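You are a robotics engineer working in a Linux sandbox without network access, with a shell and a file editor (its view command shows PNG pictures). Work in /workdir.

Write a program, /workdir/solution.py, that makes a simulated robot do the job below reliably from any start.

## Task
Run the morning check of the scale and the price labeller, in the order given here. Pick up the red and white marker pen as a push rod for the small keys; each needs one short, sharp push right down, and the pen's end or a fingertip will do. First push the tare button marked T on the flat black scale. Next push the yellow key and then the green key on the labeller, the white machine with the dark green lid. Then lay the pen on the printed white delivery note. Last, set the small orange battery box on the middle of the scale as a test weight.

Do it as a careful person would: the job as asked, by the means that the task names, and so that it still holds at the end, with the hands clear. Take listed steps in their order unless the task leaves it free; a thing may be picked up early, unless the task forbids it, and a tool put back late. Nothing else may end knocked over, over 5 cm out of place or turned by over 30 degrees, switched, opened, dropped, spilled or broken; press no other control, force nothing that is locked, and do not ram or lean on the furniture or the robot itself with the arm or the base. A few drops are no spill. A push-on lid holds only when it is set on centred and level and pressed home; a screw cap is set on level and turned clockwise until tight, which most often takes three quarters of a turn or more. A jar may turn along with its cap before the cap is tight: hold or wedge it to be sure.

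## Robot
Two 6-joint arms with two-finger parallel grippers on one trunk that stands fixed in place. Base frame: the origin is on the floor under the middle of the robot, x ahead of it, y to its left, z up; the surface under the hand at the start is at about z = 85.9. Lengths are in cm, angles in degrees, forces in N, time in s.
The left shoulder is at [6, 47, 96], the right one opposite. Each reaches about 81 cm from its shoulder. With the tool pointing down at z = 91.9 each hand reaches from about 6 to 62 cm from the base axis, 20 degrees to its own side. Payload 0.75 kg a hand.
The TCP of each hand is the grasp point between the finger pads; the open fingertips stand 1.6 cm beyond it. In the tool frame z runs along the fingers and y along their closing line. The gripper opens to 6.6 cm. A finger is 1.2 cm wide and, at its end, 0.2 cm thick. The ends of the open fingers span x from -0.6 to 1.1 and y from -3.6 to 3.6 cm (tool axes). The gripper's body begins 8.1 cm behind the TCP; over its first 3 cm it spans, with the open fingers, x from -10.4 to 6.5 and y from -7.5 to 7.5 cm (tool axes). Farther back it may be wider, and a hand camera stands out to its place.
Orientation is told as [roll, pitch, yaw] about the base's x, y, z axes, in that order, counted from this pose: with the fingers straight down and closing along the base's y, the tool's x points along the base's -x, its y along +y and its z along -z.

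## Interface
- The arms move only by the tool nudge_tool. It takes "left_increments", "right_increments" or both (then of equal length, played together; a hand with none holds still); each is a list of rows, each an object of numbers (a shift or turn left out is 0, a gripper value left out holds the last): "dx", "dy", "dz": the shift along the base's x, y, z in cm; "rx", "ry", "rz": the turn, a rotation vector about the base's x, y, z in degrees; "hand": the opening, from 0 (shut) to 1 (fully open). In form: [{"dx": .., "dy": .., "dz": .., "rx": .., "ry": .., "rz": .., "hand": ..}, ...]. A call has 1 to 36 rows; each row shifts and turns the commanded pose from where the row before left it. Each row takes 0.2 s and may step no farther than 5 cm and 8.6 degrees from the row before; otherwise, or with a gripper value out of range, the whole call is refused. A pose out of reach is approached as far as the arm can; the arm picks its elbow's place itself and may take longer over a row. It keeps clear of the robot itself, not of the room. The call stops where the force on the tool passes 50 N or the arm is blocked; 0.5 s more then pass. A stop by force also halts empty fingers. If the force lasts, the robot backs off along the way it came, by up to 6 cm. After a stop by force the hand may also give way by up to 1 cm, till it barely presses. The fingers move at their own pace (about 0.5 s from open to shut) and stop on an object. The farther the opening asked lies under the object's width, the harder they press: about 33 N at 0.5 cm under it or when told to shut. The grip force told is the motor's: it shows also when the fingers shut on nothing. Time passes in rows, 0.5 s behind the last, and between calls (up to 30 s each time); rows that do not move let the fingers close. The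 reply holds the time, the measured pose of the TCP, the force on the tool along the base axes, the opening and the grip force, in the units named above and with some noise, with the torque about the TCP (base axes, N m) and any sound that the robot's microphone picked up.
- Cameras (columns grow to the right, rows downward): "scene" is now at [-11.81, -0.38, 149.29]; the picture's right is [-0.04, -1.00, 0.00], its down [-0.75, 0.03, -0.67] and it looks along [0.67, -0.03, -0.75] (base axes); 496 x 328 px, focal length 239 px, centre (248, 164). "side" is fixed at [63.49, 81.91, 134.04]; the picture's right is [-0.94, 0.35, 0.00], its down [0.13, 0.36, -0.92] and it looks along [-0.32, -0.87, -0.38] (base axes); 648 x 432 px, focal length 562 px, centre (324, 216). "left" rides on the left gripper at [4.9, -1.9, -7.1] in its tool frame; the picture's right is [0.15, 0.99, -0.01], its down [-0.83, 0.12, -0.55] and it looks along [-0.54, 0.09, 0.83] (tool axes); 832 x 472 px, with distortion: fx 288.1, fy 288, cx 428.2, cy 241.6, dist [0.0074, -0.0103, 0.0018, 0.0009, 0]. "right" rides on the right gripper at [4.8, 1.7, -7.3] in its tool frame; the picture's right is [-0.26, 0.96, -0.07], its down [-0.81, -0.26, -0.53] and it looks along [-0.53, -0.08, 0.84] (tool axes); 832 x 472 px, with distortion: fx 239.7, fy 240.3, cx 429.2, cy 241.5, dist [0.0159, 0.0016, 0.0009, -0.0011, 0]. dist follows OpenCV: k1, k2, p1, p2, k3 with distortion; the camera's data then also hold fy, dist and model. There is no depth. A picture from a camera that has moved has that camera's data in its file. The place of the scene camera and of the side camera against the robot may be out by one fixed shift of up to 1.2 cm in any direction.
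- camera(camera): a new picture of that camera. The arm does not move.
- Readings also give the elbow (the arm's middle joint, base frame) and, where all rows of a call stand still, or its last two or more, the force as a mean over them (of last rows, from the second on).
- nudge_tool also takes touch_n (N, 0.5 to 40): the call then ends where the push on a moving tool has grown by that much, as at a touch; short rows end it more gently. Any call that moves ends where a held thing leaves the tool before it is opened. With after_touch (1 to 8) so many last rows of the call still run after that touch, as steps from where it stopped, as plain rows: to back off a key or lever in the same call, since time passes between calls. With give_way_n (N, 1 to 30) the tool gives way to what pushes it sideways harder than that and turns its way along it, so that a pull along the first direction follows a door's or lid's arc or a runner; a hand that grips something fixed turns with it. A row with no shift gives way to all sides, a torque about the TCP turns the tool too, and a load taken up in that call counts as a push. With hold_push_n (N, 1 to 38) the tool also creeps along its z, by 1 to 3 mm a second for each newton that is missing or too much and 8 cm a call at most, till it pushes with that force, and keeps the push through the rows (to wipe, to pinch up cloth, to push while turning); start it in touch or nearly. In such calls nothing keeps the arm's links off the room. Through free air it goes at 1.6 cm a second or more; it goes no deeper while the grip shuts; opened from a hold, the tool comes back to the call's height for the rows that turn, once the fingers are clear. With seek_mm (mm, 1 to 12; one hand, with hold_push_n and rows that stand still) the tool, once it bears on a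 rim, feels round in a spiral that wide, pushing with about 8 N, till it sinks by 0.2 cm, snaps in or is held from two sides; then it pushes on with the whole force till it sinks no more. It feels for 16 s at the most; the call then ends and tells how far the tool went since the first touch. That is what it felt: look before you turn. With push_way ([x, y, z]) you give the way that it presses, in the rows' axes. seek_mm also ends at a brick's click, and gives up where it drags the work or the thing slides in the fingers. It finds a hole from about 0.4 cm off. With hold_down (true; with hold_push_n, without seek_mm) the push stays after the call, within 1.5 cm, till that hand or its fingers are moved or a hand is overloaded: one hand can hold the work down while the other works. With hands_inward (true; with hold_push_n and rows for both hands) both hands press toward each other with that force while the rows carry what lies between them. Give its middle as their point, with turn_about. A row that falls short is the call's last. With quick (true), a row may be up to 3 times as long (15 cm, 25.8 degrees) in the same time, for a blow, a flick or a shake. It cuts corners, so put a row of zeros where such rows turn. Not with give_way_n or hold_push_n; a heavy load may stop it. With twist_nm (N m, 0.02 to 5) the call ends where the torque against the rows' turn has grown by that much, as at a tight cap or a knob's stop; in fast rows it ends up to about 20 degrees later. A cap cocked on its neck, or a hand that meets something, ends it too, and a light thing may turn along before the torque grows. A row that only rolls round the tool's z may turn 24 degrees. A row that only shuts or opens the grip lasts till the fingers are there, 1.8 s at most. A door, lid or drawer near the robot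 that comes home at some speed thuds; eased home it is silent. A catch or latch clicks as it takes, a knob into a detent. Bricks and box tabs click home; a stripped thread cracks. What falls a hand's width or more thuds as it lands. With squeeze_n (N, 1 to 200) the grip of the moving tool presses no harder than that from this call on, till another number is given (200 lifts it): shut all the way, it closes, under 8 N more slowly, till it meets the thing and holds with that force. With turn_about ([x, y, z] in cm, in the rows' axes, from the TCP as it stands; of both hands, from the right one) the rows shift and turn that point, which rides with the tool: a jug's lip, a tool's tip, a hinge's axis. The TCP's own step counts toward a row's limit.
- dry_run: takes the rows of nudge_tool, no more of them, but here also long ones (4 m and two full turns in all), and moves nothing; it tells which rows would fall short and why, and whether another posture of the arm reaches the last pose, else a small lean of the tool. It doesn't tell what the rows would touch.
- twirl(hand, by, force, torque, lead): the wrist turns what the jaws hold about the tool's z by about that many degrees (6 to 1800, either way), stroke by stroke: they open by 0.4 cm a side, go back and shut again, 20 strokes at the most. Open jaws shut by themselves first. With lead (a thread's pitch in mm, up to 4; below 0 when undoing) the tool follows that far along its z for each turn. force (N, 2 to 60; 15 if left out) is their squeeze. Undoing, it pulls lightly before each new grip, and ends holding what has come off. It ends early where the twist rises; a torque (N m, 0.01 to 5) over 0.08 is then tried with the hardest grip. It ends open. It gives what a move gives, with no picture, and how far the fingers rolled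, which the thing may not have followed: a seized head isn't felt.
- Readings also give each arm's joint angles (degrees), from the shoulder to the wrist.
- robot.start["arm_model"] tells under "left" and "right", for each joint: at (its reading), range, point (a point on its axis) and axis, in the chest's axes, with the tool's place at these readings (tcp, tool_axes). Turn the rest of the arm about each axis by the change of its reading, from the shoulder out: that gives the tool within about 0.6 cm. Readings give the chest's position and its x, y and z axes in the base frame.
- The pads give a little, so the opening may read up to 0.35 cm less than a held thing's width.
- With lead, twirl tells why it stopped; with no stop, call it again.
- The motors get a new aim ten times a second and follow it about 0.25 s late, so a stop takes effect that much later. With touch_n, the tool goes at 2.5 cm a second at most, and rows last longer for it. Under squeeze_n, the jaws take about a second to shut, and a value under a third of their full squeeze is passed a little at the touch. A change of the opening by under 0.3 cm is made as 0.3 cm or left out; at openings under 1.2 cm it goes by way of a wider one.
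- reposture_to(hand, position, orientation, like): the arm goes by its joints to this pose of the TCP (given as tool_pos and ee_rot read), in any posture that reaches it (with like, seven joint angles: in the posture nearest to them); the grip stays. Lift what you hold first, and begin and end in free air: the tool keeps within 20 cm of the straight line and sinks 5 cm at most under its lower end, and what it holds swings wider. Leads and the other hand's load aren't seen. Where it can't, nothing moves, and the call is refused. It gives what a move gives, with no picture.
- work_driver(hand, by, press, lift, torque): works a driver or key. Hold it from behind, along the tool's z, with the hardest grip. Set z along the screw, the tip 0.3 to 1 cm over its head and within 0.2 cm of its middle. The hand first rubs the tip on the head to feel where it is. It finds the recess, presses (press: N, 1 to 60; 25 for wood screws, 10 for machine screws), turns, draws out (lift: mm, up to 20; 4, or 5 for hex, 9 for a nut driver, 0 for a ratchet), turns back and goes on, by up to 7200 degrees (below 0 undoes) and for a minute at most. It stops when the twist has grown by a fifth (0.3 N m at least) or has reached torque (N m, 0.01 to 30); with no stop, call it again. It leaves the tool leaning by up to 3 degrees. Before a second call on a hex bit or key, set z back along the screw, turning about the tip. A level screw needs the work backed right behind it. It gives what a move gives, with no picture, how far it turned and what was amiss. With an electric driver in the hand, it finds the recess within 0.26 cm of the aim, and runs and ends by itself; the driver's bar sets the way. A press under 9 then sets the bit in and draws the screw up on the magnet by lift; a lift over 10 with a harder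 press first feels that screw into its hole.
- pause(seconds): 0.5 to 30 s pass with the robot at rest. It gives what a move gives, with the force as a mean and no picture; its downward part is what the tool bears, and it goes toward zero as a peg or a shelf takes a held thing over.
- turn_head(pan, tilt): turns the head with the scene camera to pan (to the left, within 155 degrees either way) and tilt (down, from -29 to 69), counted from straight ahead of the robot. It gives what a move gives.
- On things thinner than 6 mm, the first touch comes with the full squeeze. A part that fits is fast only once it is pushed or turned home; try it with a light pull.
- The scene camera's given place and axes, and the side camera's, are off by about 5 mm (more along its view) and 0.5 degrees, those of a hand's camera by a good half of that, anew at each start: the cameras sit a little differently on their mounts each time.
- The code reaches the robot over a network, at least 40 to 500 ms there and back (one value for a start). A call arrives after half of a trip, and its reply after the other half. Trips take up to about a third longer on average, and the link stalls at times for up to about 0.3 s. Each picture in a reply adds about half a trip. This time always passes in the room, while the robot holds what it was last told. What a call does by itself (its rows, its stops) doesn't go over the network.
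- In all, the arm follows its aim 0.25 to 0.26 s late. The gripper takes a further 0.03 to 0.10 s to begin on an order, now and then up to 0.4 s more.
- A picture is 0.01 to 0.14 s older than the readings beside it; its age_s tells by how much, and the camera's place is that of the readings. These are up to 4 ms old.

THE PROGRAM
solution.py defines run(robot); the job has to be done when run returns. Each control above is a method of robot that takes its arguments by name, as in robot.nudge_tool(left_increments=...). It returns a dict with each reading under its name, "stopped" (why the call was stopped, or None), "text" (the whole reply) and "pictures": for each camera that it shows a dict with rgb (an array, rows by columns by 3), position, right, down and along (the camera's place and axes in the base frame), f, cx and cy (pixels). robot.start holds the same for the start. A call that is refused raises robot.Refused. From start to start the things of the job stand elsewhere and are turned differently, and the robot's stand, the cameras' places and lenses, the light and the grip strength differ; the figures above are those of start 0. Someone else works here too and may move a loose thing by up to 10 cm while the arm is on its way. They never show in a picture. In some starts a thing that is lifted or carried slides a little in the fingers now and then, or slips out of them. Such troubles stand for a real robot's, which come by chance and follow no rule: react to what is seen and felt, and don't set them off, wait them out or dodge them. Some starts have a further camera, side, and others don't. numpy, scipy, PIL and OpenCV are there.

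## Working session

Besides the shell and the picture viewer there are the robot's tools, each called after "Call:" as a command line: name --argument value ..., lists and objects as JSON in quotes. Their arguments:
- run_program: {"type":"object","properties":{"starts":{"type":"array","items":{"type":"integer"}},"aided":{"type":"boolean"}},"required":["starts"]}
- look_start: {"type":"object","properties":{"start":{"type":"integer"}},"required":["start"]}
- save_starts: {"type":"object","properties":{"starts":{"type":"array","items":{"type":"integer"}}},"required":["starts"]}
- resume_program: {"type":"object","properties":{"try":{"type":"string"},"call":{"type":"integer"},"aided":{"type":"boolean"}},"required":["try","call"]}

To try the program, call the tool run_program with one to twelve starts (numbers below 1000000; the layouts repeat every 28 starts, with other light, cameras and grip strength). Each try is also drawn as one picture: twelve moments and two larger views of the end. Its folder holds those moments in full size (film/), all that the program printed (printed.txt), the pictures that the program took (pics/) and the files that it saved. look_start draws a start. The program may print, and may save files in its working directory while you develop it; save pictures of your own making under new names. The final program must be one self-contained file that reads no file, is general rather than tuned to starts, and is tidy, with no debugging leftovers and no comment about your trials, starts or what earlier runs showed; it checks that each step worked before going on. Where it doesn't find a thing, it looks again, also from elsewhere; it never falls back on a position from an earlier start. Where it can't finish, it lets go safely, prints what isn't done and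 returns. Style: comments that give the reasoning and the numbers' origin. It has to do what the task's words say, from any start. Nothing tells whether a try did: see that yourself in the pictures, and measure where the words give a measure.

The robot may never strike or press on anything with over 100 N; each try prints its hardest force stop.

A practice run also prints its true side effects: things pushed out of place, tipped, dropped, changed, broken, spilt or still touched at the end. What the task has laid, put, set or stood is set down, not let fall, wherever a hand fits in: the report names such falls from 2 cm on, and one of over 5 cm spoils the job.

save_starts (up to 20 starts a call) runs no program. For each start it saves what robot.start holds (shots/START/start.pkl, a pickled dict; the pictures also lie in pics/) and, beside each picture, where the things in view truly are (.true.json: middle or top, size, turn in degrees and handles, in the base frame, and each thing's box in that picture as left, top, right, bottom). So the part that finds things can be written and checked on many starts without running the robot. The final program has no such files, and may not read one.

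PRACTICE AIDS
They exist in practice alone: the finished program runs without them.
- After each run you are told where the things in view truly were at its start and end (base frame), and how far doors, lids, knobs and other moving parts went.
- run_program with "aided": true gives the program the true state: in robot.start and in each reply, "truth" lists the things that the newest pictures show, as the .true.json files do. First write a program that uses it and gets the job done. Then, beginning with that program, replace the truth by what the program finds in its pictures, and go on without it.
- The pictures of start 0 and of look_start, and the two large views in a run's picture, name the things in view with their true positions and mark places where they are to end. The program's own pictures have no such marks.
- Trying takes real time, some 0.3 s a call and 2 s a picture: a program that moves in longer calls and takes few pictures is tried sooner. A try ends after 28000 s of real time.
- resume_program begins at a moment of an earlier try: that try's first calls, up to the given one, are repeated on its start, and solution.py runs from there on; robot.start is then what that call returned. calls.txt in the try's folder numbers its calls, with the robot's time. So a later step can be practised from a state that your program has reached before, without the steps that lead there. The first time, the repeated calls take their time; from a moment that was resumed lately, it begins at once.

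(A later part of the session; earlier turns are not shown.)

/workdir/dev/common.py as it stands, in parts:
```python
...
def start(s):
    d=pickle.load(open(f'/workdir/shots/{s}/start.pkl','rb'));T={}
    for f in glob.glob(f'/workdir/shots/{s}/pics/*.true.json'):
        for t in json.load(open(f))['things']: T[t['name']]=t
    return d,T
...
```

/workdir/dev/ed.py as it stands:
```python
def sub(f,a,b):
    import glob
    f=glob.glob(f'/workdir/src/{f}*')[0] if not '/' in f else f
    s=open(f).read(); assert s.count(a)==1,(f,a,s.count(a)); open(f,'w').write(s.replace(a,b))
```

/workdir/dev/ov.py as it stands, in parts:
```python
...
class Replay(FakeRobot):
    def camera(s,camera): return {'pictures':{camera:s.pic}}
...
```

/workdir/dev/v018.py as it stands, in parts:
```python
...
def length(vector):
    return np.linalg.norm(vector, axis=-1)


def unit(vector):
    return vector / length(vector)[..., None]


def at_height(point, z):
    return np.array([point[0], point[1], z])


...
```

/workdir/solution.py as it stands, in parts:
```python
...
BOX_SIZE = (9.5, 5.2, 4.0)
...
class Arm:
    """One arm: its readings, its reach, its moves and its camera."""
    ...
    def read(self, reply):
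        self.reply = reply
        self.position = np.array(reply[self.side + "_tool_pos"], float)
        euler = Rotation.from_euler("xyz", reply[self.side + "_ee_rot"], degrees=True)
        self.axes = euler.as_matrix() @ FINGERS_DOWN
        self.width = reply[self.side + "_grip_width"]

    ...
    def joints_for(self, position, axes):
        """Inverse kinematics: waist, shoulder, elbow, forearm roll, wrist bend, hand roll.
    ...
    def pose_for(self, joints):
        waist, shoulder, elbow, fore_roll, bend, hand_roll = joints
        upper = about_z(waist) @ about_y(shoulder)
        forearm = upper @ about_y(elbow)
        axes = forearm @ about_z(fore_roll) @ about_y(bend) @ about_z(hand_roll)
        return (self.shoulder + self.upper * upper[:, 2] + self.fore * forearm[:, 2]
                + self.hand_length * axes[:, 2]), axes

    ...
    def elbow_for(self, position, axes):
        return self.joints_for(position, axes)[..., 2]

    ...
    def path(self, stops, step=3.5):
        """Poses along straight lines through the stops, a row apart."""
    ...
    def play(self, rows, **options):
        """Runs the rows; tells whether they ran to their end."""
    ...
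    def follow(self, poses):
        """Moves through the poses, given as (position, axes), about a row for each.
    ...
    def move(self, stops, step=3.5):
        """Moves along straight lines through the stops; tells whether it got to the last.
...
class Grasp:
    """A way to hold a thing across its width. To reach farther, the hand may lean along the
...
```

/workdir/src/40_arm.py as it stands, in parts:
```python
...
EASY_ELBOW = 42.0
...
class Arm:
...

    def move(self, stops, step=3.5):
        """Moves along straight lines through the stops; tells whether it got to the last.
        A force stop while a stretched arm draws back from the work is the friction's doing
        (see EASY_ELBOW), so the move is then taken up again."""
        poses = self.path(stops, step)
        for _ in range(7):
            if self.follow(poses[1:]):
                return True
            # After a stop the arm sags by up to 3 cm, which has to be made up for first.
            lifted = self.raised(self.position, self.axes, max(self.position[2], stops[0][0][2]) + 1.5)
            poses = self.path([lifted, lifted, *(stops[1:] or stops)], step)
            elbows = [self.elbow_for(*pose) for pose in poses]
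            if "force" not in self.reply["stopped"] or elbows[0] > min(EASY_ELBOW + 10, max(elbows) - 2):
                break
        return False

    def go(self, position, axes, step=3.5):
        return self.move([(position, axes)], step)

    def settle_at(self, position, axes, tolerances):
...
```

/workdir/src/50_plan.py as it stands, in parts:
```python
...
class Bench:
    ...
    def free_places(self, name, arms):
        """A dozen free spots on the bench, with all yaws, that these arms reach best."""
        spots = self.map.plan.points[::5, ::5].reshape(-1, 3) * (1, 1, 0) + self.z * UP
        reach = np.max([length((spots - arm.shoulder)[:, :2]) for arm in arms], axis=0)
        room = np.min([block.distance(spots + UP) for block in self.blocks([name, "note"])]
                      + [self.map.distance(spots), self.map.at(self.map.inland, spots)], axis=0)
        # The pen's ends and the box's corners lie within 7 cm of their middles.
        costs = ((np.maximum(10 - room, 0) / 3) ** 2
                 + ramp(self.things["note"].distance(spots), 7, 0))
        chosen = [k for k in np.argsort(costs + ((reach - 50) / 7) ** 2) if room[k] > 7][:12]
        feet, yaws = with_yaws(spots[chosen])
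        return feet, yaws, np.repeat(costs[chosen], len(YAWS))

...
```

```bash
cd /workdir && cat dev/exp4.py dev/debug.py dev/ed.py dev/log.py; ls runs | tail -30
```

```text
def fold(self, per, rest):
    joints, poses = self.joints_for(self.position, self.axes), []
    while joints[2] < 48:
        for shoulder, elbow in ((0,-0.15),(-per/2-0.4,0),(0.4,0),(0,per)):
            joints = joints + (0,shoulder,elbow,0,0,0)
            position, axes = self.pose_for(joints)
            poses += [(position + self.hand_length*(self.axes-axes)[:,2], self.axes)]*rest
    return self.follow(poses)
def run(robot):
    robot.start['pictures']=robot.camera(camera='left')['pictures']
    Arm.calibrate=lambda *a:None
    arm=Arm(robot,'left')
    arm.load=Grasp('box',np.array(BOX_SIZE),55,0,0,6.6)
    arm.lag=np.array([0,-2.5,0,0,0,0])
    p,a=arm.position.copy(),arm.axes.copy()
    for per,rest in ((6,2),(6,1),(4,1),(9,1)):
        print(per,rest,arm.elbow_for(arm.position,arm.axes))
        end=(p+[-10,9,1],a)
        ok=fold(arm,per,rest)
        print(arm.elbow_for(arm.position,arm.axes))
        arm.move([end],2.5)
        print(arm.move([(p+[.2,-.2,1],a)],2.5))

# ---- development wrapper
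import pickle as _pk
np.set_printoptions(precision=2,suppress=True,linewidth=200)
class _Spy:
    def __init__(s,r):
        s._r=r; s.start=r.start; s.Refused=r.Refused; s.n=0; s.last=r.start; s.k=0; s.tag=''; s.truth={}
        s._t(r.start); _pk.dump(r.start,open('start.pkl','wb'))
    def _t(s,o):
        t=o.get('truth') or []
        if isinstance(t,dict): t=t.get('things',[])
        for x in t: s.truth[x['name']]=x
    def __getattr__(s,name):
        def f(**kw):
            import sys
            o=getattr(s._r,name)(**kw); s._t(o)
            if name!='dry_run': s.n+=1
            if 't' in o and 'left_tool_pos' in o: s.last=o
            fr=sys._getframe(1); st=[]
            while fr and len(st)<7:
                st.append(fr.f_code.co_name); fr=fr.f_back
            st=[x for x in st[:st.index('run') if 'run' in st else 7] if x not in('play','follow','look')]
            if name=='camera':
                s.k+=1
                pic=dict(o['pictures'][kw['camera']]); pic['png']=cv2.imencode('.png',pic.pop('rgb'))[1]
                _pk.dump(dict(cam=kw['camera'],pic=pic,read={k:v for k,v in s.last.items() if k not in('pictures','truth','text')},truth=dict(s.truth),tag=s.tag,stack=st,call=s.n),open(f'v{s.k:03d}.pkl','wb'))
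                print(f'  #{s.n} pic v{s.k:03d}',kw['camera'],s.tag,'<'.join(st[:3]))
            elif name=='nudge_tool':
                for h in('left','right'):
                    if h+'_increments' in kw:
                        with open('moves.pkl','ab') as _f: _pk.dump((h,kw[h+'_increments'],{k:v for k,v in o.items() if k not in('pictures','truth')},st),_f)
                        ex={k:v for k,v in o.items() if not k.startswith(('left_','right_','chest','head','left joints','right joints')) and k not in('pictures','truth','text','t','stops so far') and not k.startswith('stopped in') and v}
                        print(f'  #{s.n} t{o["t"]}',h[0].upper(),len(kw[h+'_increments']),o[h+'_tool_pos'],o[h+'_ee_rot'],'F',o[h+'_contact_force'],'w',o[h+'_grip_width'],o[h+'_gripper_force'],'<'.join(st[:2]),ex or '')
            return o
        return f
_run=run
def run(robot): _run(_Spy(robot))
_run2=run
def run(robot):
    import traceback
    try: _run2(robot)
    except Exception: print(traceback.format_exc())
    print(' '*4000)
def sub(f,a,b):
    import glob
    f=glob.glob(f'/workdir/src/{f}*')[0] if not '/' in f else f
    s=open(f).read(); assert s.count(a)==1,(f,a,s.count(a)); open(f,'w').write(s.replace(a,b))
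# compact log: log.py PREFIX [-v]
import sys,glob,re
for d in sorted(glob.glob(f'/workdir/runs/{sys.argv[1]}*')):
    print('==',d.split('/')[-1])
    L=[l.rstrip() for l in open(d+'/printed.txt') if l.strip()]
    o=[]
    for l in L:
        if l.strip().startswith('miss'): o[-1]+=' '+re.sub(' +',' ',l);continue
        o.append(re.sub(r'np.float64|array',' ',l))
    for l in o:
        if '-v' not in sys.argv and l.strip().startswith('#') and '{' not in l: continue
        if '-v' not in sys.argv and l.strip().startswith('survey') and 'MISS' not in l: continue
        if '-q' in sys.argv:
            t=l.strip()
            if "{'heard': 'click'}" in t: print('click',end=' ');continue
            if t.startswith(('STEP','push axes','hover','grasp','place','plan box','at ')): continue
            if t.startswith('spot') and 'None' not in t and float(t.split()[2])>.25: continue
            if t.startswith('fit') and float(t.split('] ')[-1].split()[0])>.8: continue
        print(re.sub(r'[ ,]+',' ',l)[:230])
019_start127
020_start123
021_start123
022_start123
023_start123
024_start115
024_start128
024_start129
024_start130
024_start131
024_start132
024_start133
024_start135
024_start136
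024_start137
024_start138
024_start139
025_start196
025_start197
025_start198
025_start200
025_start201
025_start202
025_start203
025_start204
025_start205
025_start206
025_start207
025_start214
026_start197
```

```bash
cd /workdir && python dev/log.py 025_start197 -v | sed -n '/set the box/,$p' | head -60 | cut -c1-260; echo; python dev/log.py 026 -v | head -60 | cut -c1-260
```

```text
STEP set the box on the scale
 plan box [16.52 4.19 inf inf]
 grasp 2.19 lean 55 tilt 0 way 180.0 offset [0.89 0. 3.19]
 #65 t151.1 L 3 [24.17 55.04 114.35] [-0.5 -1.5 0.1] F [7.1 4.9 6.0] w 6.54 0.0 grip<pick_up
 #66 t157.2 L 25 [47.15 3.27 97.53] [-0.1 -22.8 -45.4] F [-16.8 18.3 -6.3] w 6.54 0.0 move<travel miss [ 0.03 -0.04 -1.88]
 #67 pic v011 left locate<first_look<pick_up
 spot box 0.9 ( ([55.24 -5.94 86.8 ]) 135 (4.0))
 fit box [55.12 -5.69 86.64] 135 0.998 skew [ 2.63 -1.99 -0.02] 0.98 [47]
 grasp 2.37 lean 55 tilt 0 way 180.0 offset [0.89 0. 3.19]
 #68 t161.1 L 9 [53.09 -3.44 94.71] [-0.2 -54.5 -44.9] F [2.5 -1.6 5.6] w 6.54 0.1 move<travel miss [ 0.08 0.14 -0.53]
 #69 t162.7 L 3 [53.09 -3.44 94.71] [-0.2 -54.5 -44.9] F [1.3 -1.7 6.1] w 6.54 0.1 grip<pick_up
 #70 pic v012 left locate<pick_up<weigh_box
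 fit box [62.23 -4.29 86.38] 148 0.978 skew [ 0.07 0.74 -5.97] 0.77 [44]
Trying to set the box on the scale: the box is not clearly seen.
STEP set the box on the scale
 #71 t170.4 L 30 [24.29 54.74 115.02] [-0.4 -1.6 0.3] F [-5.6 -4.0 -9.4] w 6.54 0.1 move<park miss [ 0.29 -0.26 2.02]
 #73 pic v013 scene overviews<survey<attempt
 survey scale 0.65 [ 45.17 -21.9 86.03] 4 1.8
 survey keys 0.73 [ 65. -21.2 86.03] -6 10.35
 survey note 0.94 [48.8 13.4 86.03] 3 0.0
 survey pen 0.79 [49.9 13.58 86.03] 324 1.8
 survey box 0.88 [62.92 -2.89 86.03] 140 4.0
 plan box [12.93 7.51 inf inf]
 grasp 5.51 lean 60 tilt 0 way 180.0 offset [-0.29 0. 3.42]
 #74 t182.1 L 3 [24.3 54.74 115.03] [-0.4 -1.6 0.3] F [-5.4 -4.8 -11.1] w 6.54 0.1 grip<pick_up
 #75 t188.1 L 25 [51.54 4.69 97.4] [-0.1 -28.6 -40.3] F [-18.1 15.3 -5.8] w 6.54 0.0 move<travel miss [-0.37 0.05 -1.61]
 #76 pic v014 left locate<first_look<pick_up
 spot box 0.9 ( ([63.14 -3.42 86.69]) 142 (4.0))
 fit box [63.01 -3.39 86.68] 142 1.0 skew [ 2.37 -1.5 0. ] 1.0 [42]
 grasp 5.54 lean 60 tilt 0 way 180.0 offset [-0.29 0. 3.42]
 #77 t192.0 L 8 [59.19 -0.21 94.93] [0.7 -59.9 -38.6] F [-0.2 -2.1 5.3] w 6.54 0.0 move<travel miss [-0.12 0.27 -0.27]
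 #78 t193.5 L 3 [59.18 -0.21 94.93] [0.6 -59.9 -38.6] F [0.0 -2.2 5.9] w 6.54 0.0 grip<pick_up
 #79 pic v015 left locate<pick_up<weigh_box
 fit box [63.26 -2.2 86.59] 142 1.0 skew [ 4.12 -1.22 -0.32] 0.93 [46]
 #80 t195.9 L 3 [60.77 -0.41 93.03] [0.1 -60.1 -38.7] F [-16.0 14.3 2.3] w 6.54 0.0 move<go miss [-0.02 -0.17 -0.28]
 #81 t198.3 L 7 [63.07 -1.91 89.93] [0.0 -59.8 -38.4] F [-22.1 19.4 1.8] w 6.54 0.1 move<go miss [ 0.04 0.11 -0.08]
 at grasp [ 0.04 0.11 -0.08]
 #82 t201.2 L 3 [63.08 -1.93 89.9] [-0.6 -59.8 -37.6] F [-9.0 7.1 4.4] w 4.67 4.1 grip<pick_up
 #83 t203.6 L 7 [63.28 -2.12 93.14] [0.2 -59.2 -38.6] F [5.0 -5.4 -12.6] w 4.61 4.3 move<go miss [ 0.25 -0.1 -0.76]
 place 0.93 [40.12 -2.15 86.16] 250.0
 #84 t205.3 L 22 [62.72 -2.13 91.64] [0.8 -57.3 -40.6] F [-19.3 17.8 -3.4] w 4.61 3.4 move<travel {'stopped': 'stopped in row 4 (left hand): the force on the tool passed its limit at 50 N (the readings are from after the stop); th
 #85 t207.4 L 23 [62.48 -2.15 91.63] [1.2 -57.0 -42.3] F [-20.2 18.2 -3.0] w 4.59 3.4 move<travel {'stopped': 'stopped in row 6 (left hand): the force on the tool passed its limit at 50 N (the readings are from after the stop); th
 #86 t209.0 L 22 [62.42 -2.14 91.21] [1.5 -56.8 -42.5] F [-16.9 14.5 -2.1] w 4.59 3.6 move<travel {'stopped': 'stopped in row 4 (left hand): the force on the tool passed its limit at 50 N (the readings are from after the stop); th
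 #87 t210.7 L 22 [62.37 -2.05 90.95] [1.3 -56.5 -42.4] F [-20.5 17.3 -3.7] w 4.57 3.1 move<travel {'stopped': 'stopped in row 4 (left hand): the force on the tool passed its limit at 50 N (the readings are from after the stop); th
 #88 t212.2 L 22 [62.3 -1.92 90.6] [1.0 -56.0 -42.4] F [-19.7 18.9 -3.0] w 4.57 3.4 move<travel {'stopped': 'stopped in row 4 (left hand): the force on the tool passed its limit at 50 N (the readings are from after the stop); the 
 #89 t214.2 L 22 [62.11 -1.93 90.4] [1.3 -55.4 -43.2] F [-10.0 8.0 -0.8] w 4.57 3.9 move<travel {'stopped': 'stopped in row 5 (left hand): the force on the tool passed its limit at 50 N (the readings are from after the stop); the 
 #90 t216.2 L 22 [61.96 -2.0 90.7] [2.0 -55.0 -44.7] F [-19.8 16.9 -2.5] w 4.52 4.2 move<travel {'stopped': 'stopped in row 5 (left hand): the force on the tool passed its limit at 50 N (the readings are from after the stop); the 
 #91 t217.9 L 3 [62.04 -2.03 91.13] [2.3 -55.2 -44.9] F [-23.3 21.3 -3.2] w 4.51 4.4 check<travel
Trying to set the box on the scale: the left arm was stopped.
STEP set the box on the scale
 #93 pic v016 scene overviews<survey<attempt
 place 0.93 [40.12 -2.15 86.16] 250.0
 #94 t222.3 L 21 [61.06 -2.03 90.86] [2.2 -52.2 -47.8] F [-23.3 20.5 -1.4] w 4.51 4.3 move<travel {'stopped': 'stopped in row 5 (left hand): the force on the tool passed its limit at 50 N (the readings are from after the stop); th
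 #95 t224.2 L 21 [60.97 -1.97 90.86] [2.3 -52.1 -48.5] F [-21.8 18.7 -2.8] w 4.51 4.3 move<travel {'stopped': 'stopped in row 5 (left hand): the force on the tool passed its limit at 50 N (the readings are from after the stop); th
 #96 t226.0 L 20 [61.1 -2.09 91.28] [2.6 -52.7 -48.8] F [-7.7 6.9 -3.1] w 4.51 4.3 move<travel {'stopped': 'stopped in row 4 (left hand): the force on the tool passed its limit at 50 N (the readings are from after the stop); the c
 #97 t227.6 L 21 [61.04 -2.01 90.8] [2.5 -52.4 -48.6] F [-16.3 13.4 -4.2] w 4.51 4.1 move<travel {'stopped': 'stopped in row 4 (left hand): the force on the tool passed its limit at 50 N (the readings are from after the stop); the
 #98 t229.5 L 20 [60.79 -1.86 90.18] [1.8 -51.3 -48.6] F [-12.2 10.8 -1.9] w 4.51 4.6 move<travel {'stopped': 'stopped in row 5 (left hand): the force on the tool passed its limit at 50 N (the readings are from after the stop); th
 #99 t231.1 L 21 [60.69 -1.83 90.06] [1.3 -51.0 -48.1] F [12.1 -10.1 0.6] w 4.51 3.8 move<travel {'stopped': 'stopped in row 4 (left hand): the force on the tool passed its limit at 50 N (the readings are from after the stop); the
 #100 t233.2 L 20 [60.37 -1.63 90.36] [1.3 -49.9 -48.9] F [-20.0 18.0 -2.9] w 4.51 4.6 move<travel {'stopped': 'stopped in row 5 (left hand): the force on the tool passed its limit at 50 N (the readings are from after the stop); t
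 #101 t234.8 L 3 [60.42 -1.61 90.43] [1.5 -49.9 -49.0] F [-22.2 18.4 -2.7] w 4.51 4.4 check<travel

== 026_start197
 #1 pic v001 left
6 2 28.175881381929408
 #2 t207.4 L 36 [62.39 -1.74 90.29] [-0.3 -56.3 -38.3] F [-24.8 21.4 -1.4] w 4.61 4.2 fold {'stopped': 'stopped in row 10 (left hand): the force on the tool passed its limit at 50 N (the readings are from after the stop); the comm
32.597225677068636
 #3 t211.2 L 13 [53.72 6.8 94.15] [-0.1 -58.6 -37.8] F [12.2 -14.0 -12.7] w 4.59 3.1 move miss [ 0.44 -0.06 0.01]
 #4 t215.5 L 15 [63.02 -2.19 93.59] [1.0 -59.3 -39.9] F [-25.6 22.7 -3.5] w 4.59 3.6 move miss [-0.46 0.15 -0.55]
True
6 1 29.174676665830155
 #5 t218.8 L 27 [62.07 -1.55 90.1] [0.5 -54.6 -39.7] F [-4.5 3.7 -2.7] w 4.59 3.8 fold {'stopped': 'stopped in row 12 (left hand): the force on the tool passed its limit at 50 N (the readings are from after the stop); the commande
32.64591604068072
 #6 t222.7 L 13 [53.57 6.85 94.56] [0.2 -58.9 -38.5] F [11.2 -14.2 -12.0] w 4.59 3.3 move miss [ 0.29 -0.01 0.42]
 #7 t227.0 L 16 [63.13 -2.31 93.53] [0.5 -59.2 -38.6] F [-25.3 23.1 -3.3] w 4.59 3.9 move miss [-0.35 0.03 -0.61]
True
4 1 27.738521648845875
 #8 t230.2 L 35 [62.44 -1.85 90.8] [0.2 -55.6 -38.6] F [-22.4 19.7 -2.5] w 4.59 3.3 fold {'stopped': 'stopped in row 12 (left hand): the force on the tool passed its limit at 50 N (the readings are from after the stop); the comman
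30.3656708818557
 #9 t234.0 L 15 [55.75 4.7 90.32] [0.6 -55.4 -38.8] F [-9.3 13.2 -0.6] w 4.59 3.8 move {'stopped': 'stopped in row 14 (left hand): the force on the tool passed its limit at 50 N (the readings are from after the stop); the commande
 #10 t237.8 L 14 [63.78 -2.68 92.82] [-0.4 -58.2 -38.0] F [-26.7 24.1 -3.0] w 4.59 3.6 move miss [ 0.3 -0.34 -1.32]
True
9 1 20.00365329889158
 #11 t240.0 L 30 [63.12 -2.33 91.65] [-0.1 -54.5 -38.8] F [-20.7 18.2 -3.2] w 4.59 3.2 fold {'stopped': 'stopped in row 7 (left hand): the force on the tool passed its limit at 50 N (the readings are from after the stop); the comm
20.332998575179666
 #12 t242.3 L 18 [61.97 -1.3 90.36] [-0.2 -53.5 -38.5] F [-22.7 20.5 -2.0] w 4.57 3.9 move {'stopped': 'stopped in row 7 (left hand): the force on the tool passed its limit at 50 N (the readings are from after the stop); the comma
 #13 t244.5 L 17 [61.91 -1.18 90.82] [0.2 -52.7 -38.6] F [-17.2 17.2 -5.0] w 4.57 3.5 move {'stopped': 'stopped in row 6 (left hand): the force on the tool passed its limit at 50 N (the readings are from after the stop); the comma
 #14 t246.8 L 18 [61.77 -1.08 90.86] [-0.1 -51.9 -38.8] F [-16.1 13.7 -4.3] w 4.57 3.6 move {'stopped': 'stopped in row 6 (left hand): the force on the tool passed its limit at 50 N (the readings are from after the stop); the comm
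 #15 t248.7 L 17 [61.71 -0.92 91.13] [0.3 -51.0 -38.9] F [-17.2 15.6 -5.1] w 4.57 3.6 move {'stopped': 'stopped in row 5 (left hand): the force on the tool passed its limit at 50 N (the readings are from after the stop); the comma
 #16 t250.8 L 17 [61.86 -1.03 92.95] [0.1 -51.4 -38.6] F [-20.9 19.2 -3.8] w 4.57 3.1 move {'stopped': 'stopped in row 5 (left hand): the force on the tool passed its limit at 50 N (the readings are from after the stop); the comma
 #17 t252.3 L 18 [61.75 -0.86 91.62] [0.2 -50.7 -38.5] F [-20.9 18.2 -4.8] w 4.57 3.4 move {'stopped': 'stopped in row 3 (left hand): the force on the tool passed its limit at 50 N (the readings are from after the stop); the comma
 #18 t254.3 L 18 [61.74 -0.87 91.93] [0.4 -50.6 -38.6] F [-19.3 17.0 -5.6] w 4.57 3.6 move {'stopped': 'stopped in row 6 (left hand): the force on the tool passed its limit at 50 N (the readings are from after the stop); the comma
 #19 t256.1 L 4 [63.7 -2.41 94.2] [0.5 -59.4 -38.6] F [-14.4 14.2 -0.2] w 4.57 3.3 move miss [ 0.22 -0.07 0.06]
True
```

```bash
cd /workdir && ls dev; for f in dev/exp[1-3].py; do echo "--- $f"; cat $f; done; for r in 020 021 022 023; do python dev/log.py $r -v | head -32 | cut -c1-150; done
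```

```text
common.py
debug.py
ed.py
exp1.py
exp2.py
exp3.py
exp4.py
fr.py
lab.py
log.py
m1.png
m2.png
mont.py
mv.py
ov.py
ph.py
t1.py
t2.py
t3.py
t4.py
t5.py
t6.py
t7.py
t8.py
tab.py
truepose.py
v018.py
vv.py
--- dev/exp1.py
def blob(view,kind):
    hsv=cv2.cvtColor(view.rgb,cv2.COLOR_RGB2HSV).astype(int);h,s,v=hsv[...,0],hsv[...,1],hsv[...,2]
    m=((h>17)&(h<35)&(s>130)&(v>90)) if kind=='y' else ((h>58)&(h<85)&(s>120)&(v>45))
    return m.astype(np.uint8)
def find(view,kind,guess):
    m=cv2.morphologyEx(blob(view,kind),cv2.MORPH_CLOSE,np.ones((5,5)))
    cs=[cv2.convexHull(c) for c in cv2.findContours(m,0,1)[0] if cv2.contourArea(c)>60]
    ce=[np.array([M['m10'],M['m01']])/M['m00'] for M in map(cv2.moments,cs)]
    g=view.pixels(guess)
    return min(ce,key=lambda c:length(c-g))
TIP=np.array([-0.1,0,1.6])
def run(robot):
    L,R=Arm(robot,'left'),Arm(robot,'right')
    L.go([24,55,113]);R.go([24,-47,113]);R.grip(0)
    robot.turn_head(pan=8,tilt=46);robot.camera(camera='scene')
    T=robot.truth;Y,G=(np.array(T[k]['handles'][0]) for k in('clear key','print key'))
    face=heading(G-Y)-90
    best=None
    for lean in range(45,72,3):
        for roll in (180,170,-170,160,-160,150,-150):
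            A=attitude(face+15,lean,roll)
            if all(R.reaches(k-A@TIP+UP*h,A,1.5) for k in(Y,G) for h in(-1,6)): best=A;break
        if best is not None: break
    print('lean',lean,roll,R.posture(G-A@TIP,A))
    back=unit(at_height(-A[:,2],0))
    R.follow([(Y-A@TIP+UP*12+back*14,A)])
    print(R.reply['right_joint angles'],R.posture(R.position,R.axes))
    R.look()
    def see():
        v=R.look();r=v.rays([find(v,'y',Y),find(v,'g',G)]);r=r/-r[:,2:]
        P=v.position+r*5.5/length(r[0]-r[1]);print('keys',P[0],P[1],'tip',R.position+R.axes@TIP);return P
    for i in(0,1):
        R.go((Y,G)[i]-A@TIP+UP*4+back*7,A);Y,G=see()
        R.go((Y,G)[i]-A@TIP+UP*2+back*3.5,A);Y,G=see()
        K=(Y,G)[i]-A@TIP
        for it in range(3):
            R.follow([(K+UP*4+[-1,2,0],A),(K+UP*4,A),(K+UP*1.5,A)],step=1.5)
            print('err',(Y,G)[i]-R.position-R.axes@TIP)
        R.play([{}]*3)
        robot.camera(camera='side')
        if i==0:
            for k in range(8): R.play([row(-UP*.5)])
            R.look();robot.camera(camera='side')
            R.play([row(UP*4)]*2)
        else:
            R.play([row(-UP*.5)]*14+[row(UP*4)]*2,touch_n=10,after_touch=2);print(R.reply['text'][-400:])
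        R.look();robot.camera(camera='side')
    R.go(R.position+UP*5+back*14);R.look();robot.camera(camera='side');robot.camera(camera='scene')
--- dev/exp2.py
def run(robot):
    import pickle
    L,R=Arm(robot,'left'),Arm(robot,'right');log=[]
    for A in(L,R):
        A.cp,A.cR=A.position.copy(),A.axes.copy()
        def play(rows,A=A,old=A.play,**o):
            for r in rows:
                A.cp=A.cp+[r.get(k,0) for k in('dx','dy','dz')];A.cR=turn([r.get(k,0) for k in('rx','ry','rz')])@A.cR
            x=old(rows,**o)
            log.append((A.side,robot.tag,A.joints_for(A.cp,A.cR),A.joints_for(A.position,A.axes),A.position-A.cp,A.force,x['t']));return x
        A.play=play
    L.go([24,55,113]);R.go([24,-47,113])
    for A,p,ax in((R,[35,-30,105],attitude(0)),(R,[55,-20,100],attitude(30,30)),(L,[40,30,102],attitude(0))):
        robot.tag='go';A.go(p,ax);robot.tag='wait';A.play([{}]*3);A.play([{}]*10)
        for sg,n,st in((1,1,5),(1,2,.5),(-1,7,.5),(-1,1,4),(0,2,0)):
            for k in range(n):
                robot.tag=f'{sg*st}'
                p,a=A.pose_for(A.joints_for(A.cp,A.cR)+sg*st*np.array([1,-1,1,1,1,1]));m=4 if st>1 else 1
                A.play([row((p-A.cp)/m,turn_vector(a@A.cR.T)/m)]*m)
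    pickle.dump(log,open('log.pkl','wb'))
    print('.'*4000)
--- dev/exp3.py
def run(robot):
    L,R=Arm(robot,'left'),Arm(robot,'right')
    L.go([24,55,113]);R.go([26,-47,113])
    robot.turn_head(pan=8,tilt=46);robot.camera(camera='scene')
    print(' '*4000)
== 020_start123
Traceback (most recent call last):
 File "solution.py" line 1442 in run
 try: _run2(robot)
 ~~~~~^^^^^^^
 File "solution.py" line 1438 in run
 def run(robot): _run(_Spy(robot))
 ~~~~^^^^^^^^^^^^^
 File "solution.py" line 1393 in run
 arm=Arm(robot 'right')
 File "solution.py" line 612 in __init__
 view = View(robot.start["pictures"][side])
 ~~~~~~~~~~~~~~~~~~~~~~~^^^^^^
KeyError: 'right'
== 021_start123
 #1 pic v001 right
dict_keys(['stopped' 'text' 't' 'left_tool_pos' 'left_ee_rot' 'left_contact_force' 'left_moment' 'left_grip_width' 'left_gripper_force' 'left_joint an
36.702766225556175
 #2 t184.8 R 19 [57.2 2.72 91.55] [-2.5 -51.9 24.2] F [-16.2 -20.7 -3.3] w 4.45 5.5 move {'stopped': 'stopped in row 5 (right hand): the force on the 
 #3 t186.5 R 19 [57.15 2.46 91.81] [-2.7 -51.9 23.5] F [-16.3 -21.3 -3.4] w 4.45 5.2 move {'stopped': 'stopped in row 5 (right hand): the force on the
 #4 t187.8 R 16 [56.48 1.58 89.49] [-3.7 -49.9 23.5] F [-16.3 -21.9 -1.5] w 4.45 4.6 move {'stopped': 'stopped in row 4 (right hand): the force on the
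 #5 t191.3 R 14 [45.63 -18.22 95.23] [0.3 -55.8 0.4] F [11.4 13.2 -6.8] w 4.45 4.9 move miss [0.18 0.48 0.93]
True
 #6 t196.7 R 22 [58.19 4.01 91.73] [-0.8 -52.8 22.1] F [-22.6 -29.2 -3.4] w 4.45 4.7 move miss [-0.19 -0.41 -1.36]
True
24.374582204241033
 #7 t198.2 R 20 [57.69 2.96 89.15] [-3.1 -50.5 22.8] F [-21.1 -28.0 -2.0] w 4.45 5.0 move {'stopped': 'stopped in row 5 (right hand): the force on the
 #8 t202.7 R 19 [45.34 -18.42 95.02] [0.2 -55.6 -0.1] F [11.9 13.1 -7.6] w 4.45 4.6 move miss [-0.11 0.28 0.72]
True
== 022_start123
 #1 pic v001 right
6 0.55 2 36.702766225556175
 #2 t190.8 R 34 [45.45 -18.37 97.25] [1.2 -56.8 -0.8] F [12.6 13.3 -6.5] w 4.45 5.2 miss [0. 0.33 2.95]
 #3 t195.5 R 20 [58.04 3.68 92.33] [-1.2 -52.9 23.1] F [-18.6 -22.9 -1.5] w 4.45 5.0 move miss [-0.04 -0.24 -1.26]
True
6 0.55 1 27.36863009851845
 #4 t198.1 R 36 [57.75 3.13 91.46] [-3.2 -50.8 22.5] F [-17.8 -23.9 -3.7] w 4.45 4.9 {'stopped': 'stopped in row 10 (right hand): the force on the too
 #5 t199.5 R 20 [57.21 2.33 89.31] [-4.1 -49.3 22.6] F [-20.9 -27.8 -0.7] w 4.45 5.1 move {'stopped': 'stopped in row 4 (right hand): the force on the
 #6 t203.8 R 18 [45.51 -18.34 94.85] [0.0 -55.6 0.0] F [11.4 13.3 -8.8] w 4.45 4.5 move miss [0.06 0.36 0.55]
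 #7 t208.5 R 20 [58.07 3.78 92.49] [-1.3 -52.4 23.2] F [-22.6 -28.8 -3.7] w 4.45 4.8 move miss [-0.01 -0.14 -1.1 ]
True
4 0.6 1 25.427059646314795
 #8 t211.1 R 36 [57.98 3.27 92.13] [-2.1 -51.3 21.5] F [-4.6 -6.3 -0.8] w 4.45 4.6 {'stopped': 'stopped in row 10 (right hand): the force on the tool 
 #9 t212.5 R 20 [57.4 2.3 89.28] [-3.5 -49.4 21.9] F [-21.8 -27.0 -2.5] w 4.45 4.8 move {'stopped': 'stopped in row 4 (right hand): the force on the t
 #10 t216.8 R 18 [45.63 -18.35 94.95] [-0.3 -55.4 0.7] F [11.1 14.1 -6.8] w 4.42 4.4 move miss [0.18 0.35 0.65]
 #11 t221.5 R 20 [57.88 3.7 92.2] [-0.6 -52.6 21.9] F [-18.5 -23.2 -1.4] w 4.42 4.6 move miss [-0.2 -0.22 -1.39]
True
9 0.55 1 27.175851321006572
 #12 t224.4 R 36 [57.68 3.31 92.01] [-3.4 -50.0 22.3] F [-20.1 -24.6 -3.5] w 4.42 4.3 {'stopped': 'stopped in row 11 (right hand): the force on the to
 #13 t225.7 R 21 [57.09 2.47 89.15] [-4.5 -48.1 22.6] F [-21.4 -27.8 -2.4] w 4.42 4.4 move {'stopped': 'stopped in row 4 (right hand): the force on th
 #14 t230.2 R 19 [45.5 -18.61 94.89] [-0.5 -55.3 0.3] F [11.3 14.1 -8.0] w 4.42 3.9 move miss [0.05 0.09 0.59]
 #15 t234.9 R 20 [58.07 3.9 92.45] [-0.2 -53.0 22.2] F [-22.4 -29.3 -2.9] w 4.42 4.1 move miss [-0.01 -0.02 -1.14]
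True
6 0.4 2 26.25143749252146
 #16 t237.4 R 36 [57.81 3.42 90.86] [-2.6 -50.6 22.1] F [-18.1 -23.2 -4.6] w 4.42 4.5 {'stopped': 'stopped in row 10 (right hand): the force on the to
 #17 t242.2 R 20 [45.37 -18.58 95.45] [0.1 -55.9 0.1] F [11.8 13.7 -8.3] w 4.42 4.6 move miss [-0.08 0.12 1.15]
 #18 t246.8 R 20 [58.09 3.87 92.34] [-0.6 -52.8 22.3] F [-22.8 -28.2 -3.3] w 4.42 4.0 move miss [ 0.01 -0.05 -1.25]
True
== 023_start123
 #1 pic v001 right
6 0.4 2 36.702766225556175
 #2 t184.8 R 13 [56.89 2.27 90.15] [-3.7 -50.5 24.9] F [-16.0 -21.2 -3.0] w 4.45 5.5 fold {'stopped': 'stopped in row 4 (right hand): the force on the
 #3 t188.4 R 15 [45.59 -18.24 95.43] [0.4 -55.7 0.2] F [10.8 13.5 -6.8] w 4.45 4.7 move miss [0.14 0.46 1.13]
 #4 t193.1 R 20 [57.94 3.69 92.47] [-1.3 -53.1 22.7] F [-21.9 -28.2 -2.4] w 4.45 4.6 move miss [-0.14 -0.23 -1.12]
True
6 0.4 2 27.451232823143556
 #5 t194.8 R 27 [57.71 3.05 92.1] [-3.6 -50.4 24.3] F [-18.5 -24.1 -3.5] w 4.45 5.1 fold {'stopped': 'stopped in row 5 (right hand): the force on the 
 #6 t196.2 R 20 [57.04 2.14 89.39] [-4.8 -48.5 24.4] F [-19.9 -26.5 -2.1] w 4.45 4.1 move {'stopped': 'stopped in row 4 (right hand): the force on the
 #7 t200.5 R 18 [45.49 -18.47 94.83] [-0.7 -55.3 0.9] F [11.6 12.1 -8.2] w 4.42 4.4 move miss [0.04 0.23 0.53]
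 #8 t205.2 R 20 [58.05 3.8 92.25] [-0.4 -52.7 22.3] F [-21.4 -28.2 -2.0] w 4.45 4.7 move miss [-0.03 -0.12 -1.34]
True
6 0.4 1 26.505847764797796
 #9 t206.8 R 19 [57.86 3.26 91.91] [-2.1 -50.5 23.3] F [-19.2 -25.0 -4.4] w 4.42 3.9 fold {'stopped': 'stopped in row 5 (right hand): the force on the
 #10 t208.2 R 20 [57.18 2.42 89.04] [-3.6 -48.3 23.7] F [-21.0 -27.5 -2.2] w 4.42 4.5 move {'stopped': 'stopped in row 4 (right hand): the force on th
 #11 t212.7 R 19 [45.45 -18.53 94.78] [-0.4 -55.5 0.4] F [12.2 12.0 -7.8] w 4.42 4.7 move miss [0. 0.17 0.48]
 #12 t217.4 R 20 [58.2 3.85 92.49] [-0.7 -52.7 22.5] F [-23.3 -29.4 -3.5] w 4.42 4.5 move miss [ 0.12 -0.07 -1.1 ]
True
4 0.4 2 24.888357083103635
 #13 t219.1 R 36 [57.93 3.34 91.46] [-2.5 -50.8 23.6] F [-18.7 -23.7 -4.6] w 4.42 3.6 fold {'stopped': 'stopped in row 5 (right hand): the force on th
 #14 t220.6 R 20 [57.29 2.4 89.19] [-3.6 -48.8 23.7] F [-21.6 -26.0 -2.7] w 4.42 4.1 move {'stopped': 'stopped in row 4 (right hand): the force on the
 #15 t224.9 R 18 [45.51 -18.3 95.04] [0.1 -55.6 0.3] F [11.4 12.7 -7.5] w 4.42 4.5 move miss [0.06 0.4 0.74]
 #16 t229.6 R 20 [58.07 3.68 92.27] [-1.0 -52.9 22.7] F [-22.7 -28.6 -3.3] w 4.42 3.9 move miss [-0.01 -0.24 -1.32]
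True
6 0.8 2 27.12052976187695
 #17 t231.2 R 27 [57.92 3.04 92.35] [-3.2 -50.3 24.2] F [-20.4 -25.1 -4.8] w 4.42 4.5 fold {'stopped': 'stopped in row 5 (right hand): the force on th
 #18 t232.7 R 20 [57.22 2.14 89.03] [-4.6 -47.9 24.5] F [-10.4 -13.2 -1.5] w 4.42 4.1 move {'stopped': 'stopped in row 4 (right hand): the force on th
 #19 t237.0 R 18 [45.69 -18.56 95.06] [-0.2 -55.6 0.1] F [12.5 12.9 -7.5] w 4.42 4.1 move miss [0.24 0.14 0.76]
 #20 t241.7 R 20 [58.02 3.87 92.5] [-0.4 -52.6 22.1] F [-18.6 -24.4 -3.1] w 4.42 4.4 move miss [-0.06 -0.05 -1.09]
True
6 0.8 3 25.504921739917627
```

```bash
cd /workdir && cat > dev/exp5.py <<'EOF'
def fold(self, per, sh=-0.55, wr=None):
    joints, poses = self.joints_for(self.position, self.axes), []
    while joints[2] < 46:
        joints = joints + per*np.array((0,sh,1,0,-(1+sh) if wr is None else wr,0))
        poses.append(self.pose_for(joints))
    return self.follow(poses)
def up(self,d):
    joints=self.joints_for(self.position, self.axes)
    return self.follow([self.pose_for(joints+np.array((0,-1,0,0,1,0))*k) for k in range(1,d+1)])
def run(robot):
    robot.start['pictures']=robot.camera(camera='left')['pictures']
    Arm.calibrate=lambda *a:None
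    arm=Arm(robot,'left')
    arm.load=Grasp('box',np.array(BOX_SIZE),55,0,0,6.6)
    arm.lag=np.array([0,-2.5,0,0,0,0])
    p,a=arm.position.copy(),arm.axes.copy()
    end=(p+[-9,8,3],a)
    def rep():
        arm.read(robot.reposture_to(hand='left',position=end[0].tolist(),orientation=arm.reply['left_ee_rot'],like=arm.reply['left_joint angles'])); arm.lag=np.zeros(6)
        print(arm.reply['t'],arm.reply['stopped'],arm.position); return not arm.reply['stopped']
    tests={'slow.5':lambda:fold(arm,.55),'slow1.2':lambda:fold(arm,1.2),'rep':rep,
      'curl':lambda:up(arm,11) and fold(arm,1.2,.08,.08),
      'curl2':lambda:up(arm,11) and fold(arm,2.4,.08),
      'gw':lambda:arm.play([dict(dx=-.3,dy=.27,dz=.2)]*25,give_way_n=30)}
    for name,t in tests.items():
        print('TEST',name,arm.elbow_for(arm.position,arm.axes))
        ok=t()
        print(ok,arm.elbow_for(arm.position,arm.axes),arm.reply['stopped'])
        for k in range(5):
            if arm.follow(arm.path([end],2.5)[1:]): break
        arm.move([(p+[-.4,.4,1],a)],2.0)
EOF
cat src/*.py dev/exp5.py dev/debug.py > solution.py
```

```text
(no output)
```

Call:
resume_program --try "025_start197" --call 83

```text
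start 197: the program ran to its end; ended at 262 s after 23 calls; force stops 10, the hardest at 50 N; side effects: battery box is still touched; picture: runs/027_start197/film.png
truly, at the start (base frame, cm): marker pen middle [43.7, 31.7, 87.0], turned 28.0 degrees; kitchen scale tare button middle [51.0, -30.2, 88.0], slid to -0.0 (shut 0.0, open 0.2); clear key middle [64.8, -23.9, 96.3], slid to -0.0 (shut 0.0, open 0.2); print key middle [65.4, -18.4, 96.3], slid to -0.0 (shut 0.0, open 0.2); delivery note middle [49.0, 13.1, 86.1], turned 3.0 degrees; battery box middle [55.3, -5.1, 88.1], turned 135.0 degrees; kitchen scale pan top [45.0, -20.0, 87.9], turned 3.0 degrees; kitchen scale middle [45.0, -21.8, 87.0], turned 3.0 degrees; price labeller middle [69.2, -27.9, 96.9], turned -97.0 degrees
truly, at the end (base frame, cm): marker pen middle [49.4, 13.4, 87.0], turned -32.0 degrees; kitchen scale tare button middle [51.1, -30.1, 88.0], slid to -0.0 (shut 0.0, open 0.2); clear key middle [64.8, -23.9, 96.3], slid to -0.0 (shut 0.0, open 0.2); print key middle [65.4, -18.4, 96.3], slid to -0.0 (shut 0.0, open 0.2); delivery note middle [49.0, 13.0, 86.1], turned 3.0 degrees; battery box middle [63.0, -2.6, 92.7]; kitchen scale pan top [45.0, -20.0, 87.9], turned 3.0 degrees; boxed bulb middle [78.6, 7.0, 91.9], turned -138.0 degrees; labeller roll lid middle [73.6, -22.4, 96.7], turned to -0.0 degrees (shut 0.0, open 105.0); kitchen scale middle [45.1, -21.8, 87.0], turned 3.0 degrees; price labeller middle [69.2, -27.9, 96.9], turned -97.0 degrees; left bench drawer middle [51.4, 34.5, 74.2], slid to 0.0 (shut 0.0, open 33.0); fabric softener pouch middle [99.3, 18.5, 104.3], turned -72.0 degrees; right bench drawer middle [42.7, -41.0, 74.2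], slid to 0.0 (shut 0.0, open 33.0)
truly, parts that move: kitchen scale tare button slides from 0 (shut) to 2 (open) mm: -0 at the start, -0 to -0 on the way, -0 at the end; clear key slides from 0 (shut) to 2 (open) mm: -0 at the start, -0 to -0 on the way, -0 at the end; print key slides from 0 (shut) to 2 (open) mm: -0 at the start, -0 to -0 on the way, -0 at the end; labeller roll lid turns from 0 (shut) to 105 (open) degrees: -0 at the start, -0 to -0 on the way, -0 at the end; left bench drawer slides from 0 (shut) to 330 (open) mm: 0 at the start, 0 to 0 on the way, 0 at the end; right bench drawer slides from 0 (shut) to 330 (open) mm: 0 at the start, 0 to 0 on the way, 0 at the end
```

```bash
cd /workdir && python dev/log.py 027 -v | head -70 | cut -c1-200; grep -m1 "False" runs/027*/printed.txt
```

```text
== 027_start197
 #1 pic v001 left
TEST slow.5 28.175881381929408
 #2 t205.9 L 34 [63.09 -2.01 92.12] [0.1 -58.2 -38.5] F [-22.2 19.2 -3.2] w 4.61 4.5 fold<<lambda> {'stopped': 'stopped in row 3 (left hand): the force on the tool passed its limit at 50 N (the readin
False 29.196025456098017 stopped in row 3 (left hand): the force on the tool passed its limit at 50 N (the readings are from after the stop); the commanded pose is now the measured one
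 #3 t208.0 L 14 [61.85 -0.84 90.48] [0.0 -56.5 -38.5] F [-21.7 18.6 -1.8] w 4.59 3.2 {'stopped': 'stopped in row 6 (left hand): the force on the tool passed its limit at 50 N (the readings are from af
 #4 t210.8 L 9 [54.53 5.79 95.51] [0.8 -58.8 -39.1] F [12.7 -16.1 -10.4] w 4.59 3.6 miss [ 0.25 -0.07 -0.63]
 #5 t214.4 L 13 [62.79 -1.69 94.1] [0.4 -59.0 -38.7] F [-24.5 22.7 -3.7] w 4.59 3.8 move miss [-0.09 0.05 -0.04]
TEST slow1.2 31.723521164491153
 #6 t216.2 L 13 [62.24 -1.36 91.49] [0.1 -56.9 -38.8] F [-18.5 15.6 -3.4] w 4.59 3.4 fold<<lambda> {'stopped': 'stopped in row 5 (left hand): the force on the tool passed its limit at 50 N (the readin
False 35.020349985577376 stopped in row 5 (left hand): the force on the tool passed its limit at 50 N (the readings are from after the stop); the commanded pose is now the measured one
 #7 t218.5 L 11 [60.9 -0.11 90.35] [-0.2 -55.5 -38.6] F [-20.4 17.5 -1.8] w 4.59 3.9 {'stopped': 'stopped in row 6 (left hand): the force on the tool passed its limit at 50 N (the readings are from af
 #8 t220.8 L 7 [54.38 5.8 95.49] [0.5 -58.6 -39.0] F [13.3 -16.6 -9.4] w 4.59 3.4 miss [ 0.1 -0.06 -0.65]
 #9 t224.3 L 13 [62.85 -1.83 94.24] [0.5 -59.3 -38.8] F [-24.5 22.7 -4.6] w 4.59 3.9 move miss [-0.03 -0.09 0.1 ]
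TEST rep 31.091171687105778
225.9 stopped (left hand): the force on the tool passed its limit at 50 N (the readings are from after the stop); the commanded pose is now the measured one [61.64 -0.32 89.78]
False 40.52392119454409 stopped (left hand): the force on the tool passed its limit at 50 N (the readings are from after the stop); the commanded pose is now the measured one
 #11 t228.7 L 9 [54.68 5.42 96.15] [-0.4 -59.0 -37.8] F [13.9 -16.6 -8.1] w 4.51 3.9 miss [ 0.4 -0.44 0.01]
 #12 t232.3 L 13 [62.8 -1.57 93.6] [0.3 -59.4 -39.0] F [-24.3 20.4 -3.1] w 4.51 3.6 move miss [-0.08 0.17 -0.54]
TEST curl 33.29984236116563
 #13 t234.3 L 12 [62.66 -1.1 93.9] [1.2 -56.6 -39.1] F [6.9 -5.7 2.2] w 4.51 4.5 up<<lambda> {'stopped': 'stopped in row 6 (left hand): the force on the tool passed its limit at 50 N (the readings are
False 31.43233860072855 stopped in row 6 (left hand): the force on the tool passed its limit at 50 N (the readings are from after the stop); the commanded pose is now the measured one
 #14 t236.1 L 13 [61.77 -0.41 90.11] [0.5 -53.5 -38.4] F [-22.3 20.4 -2.2] w 4.51 3.8 {'stopped': 'stopped in row 4 (left hand): the force on the tool passed its limit at 50 N (the readings are from a
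 #15 t239.0 L 10 [54.4 5.93 95.79] [0.2 -58.8 -38.5] F [13.5 -15.7 -9.5] w 4.49 4.2 miss [ 0.12 0.07 -0.35]
 #16 t242.6 L 13 [62.84 -1.87 93.82] [0.3 -58.9 -38.8] F [-25.1 22.8 -2.4] w 4.49 4.5 move miss [-0.04 -0.13 -0.32]
TEST curl2 30.782612818781715
 #17 t244.6 L 12 [62.55 -1.6 94.13] [0.0 -56.4 -38.3] F [-2.8 2.6 -0.1] w 4.49 3.1 up<<lambda> {'stopped': 'stopped in row 5 (left hand): the force on the tool passed its limit at 50 N (the readings a
False 29.130588902618435 stopped in row 5 (left hand): the force on the tool passed its limit at 50 N (the readings are from after the stop); the commanded pose is now the measured one
 #18 t246.3 L 14 [61.86 -0.91 90.28] [0.6 -53.9 -38.6] F [-21.6 21.4 -1.4] w 4.49 4.4 {'stopped': 'stopped in row 4 (left hand): the force on the tool passed its limit at 50 N (the readings are from a
 #19 t249.5 L 11 [54.45 5.75 95.71] [0.0 -58.3 -38.4] F [14.3 -16.6 -8.7] w 4.49 3.7 miss [ 0.17 -0.11 -0.43]
 #20 t253.1 L 13 [62.73 -1.87 93.93] [-0.2 -59.5 -38.3] F [-24.6 21.9 -2.9] w 4.49 3.7 move miss [-0.15 -0.13 -0.21]
TEST gw 32.16689970825534
 #21 t255.0 L 25 [61.64 -0.97 90.18] [-0.1 -55.8 -38.5] F [-21.0 19.9 -2.2] w 4.49 3.6 <lambda> {'stopped': 'stopped in row 5 (left hand): the force on the tool passed its limit at 50 N (the readings 
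False 38.579858138196805 stopped in row 5 (left hand): the force on the tool passed its limit at 50 N (the readings are from after the stop); the commanded pose is now the measured one
 #22 t257.8 L 9 [54.47 5.68 95.48] [0.5 -58.6 -39.0] F [13.8 -17.1 -9.2] w 4.49 3.8 miss [ 0.19 -0.18 -0.66]
 #23 t261.4 L 13 [62.8 -1.63 94.15] [0.6 -59.3 -38.7] F [-23.5 22.0 -4.1] w 4.49 2.9 move miss [-0.08 0.11 0.01]
False 29.196025456098017 stopped in row 3 (left hand): the force on the tool passed its limit at 50 N (the readings are from after the stop); the commanded pose is now the measured one
```

```bash
cd /workdir && cat > /tmp/e.py <<'EOF'
exec(open('dev/ed.py').read())
s=open('src/40_arm.py').read()
a=s.index('    def move(self'); b=s.index('    def go(self')
s=s[:a]+'''    def move(self, stops, step=3.5):
        """Moves along straight lines through the stops; tells whether it got to the last.
        A stop while a stretched arm draws back from the work is the friction's doing
        (see EASY_ELBOW), so the move is then taken up again."""
        poses = self.path(stops, step)
        draws_back = max(self.elbow_for(*pose) for pose in poses) > self.elbow_for(*poses[0])
        for _ in range(7):
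            if self.follow(poses[1:]):
                return True
            if not draws_back or self.elbow_for(self.position, self.axes) > EASY_ELBOW + 10:
                break
            # At a stop the hand sags by up to 3 cm, which bends the elbow by some 4 degrees.
            # To keep that gain, it climbs back to its height towards the shoulder.
            inward = self.position + 4 * unit(self.shoulder - self.position)
            climbed = at_height(inward, max(self.position[2], stops[0][0][2]) + 1.5), stops[0][1]
            poses = self.path([climbed, *(stops[1:] or stops)], step)
        return False

'''+s[b:]
open('src/40_arm.py','w').write(s)
sub('50','''        """A dozen free spots on the bench, with all yaws, that these arms reach best."""''','''        """A dozen free spots on the bench, with all yaws, that these arms reach best and
        that are not far from where the thing lay."""''')
sub('50','''        chosen = [k for k in np.argsort(costs + ((reach - 50) / 7) ** 2) if room[k] > 7][:12]''','''        effort = ((reach - 50) / 7) ** 2 + length(spots - self.things[name].foot) / 40
        chosen = [k for k in np.argsort(costs + effort) if room[k] > 7][:12]''')
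EOF
python /tmp/e.py && ./mk
```

```text
(no output)
```

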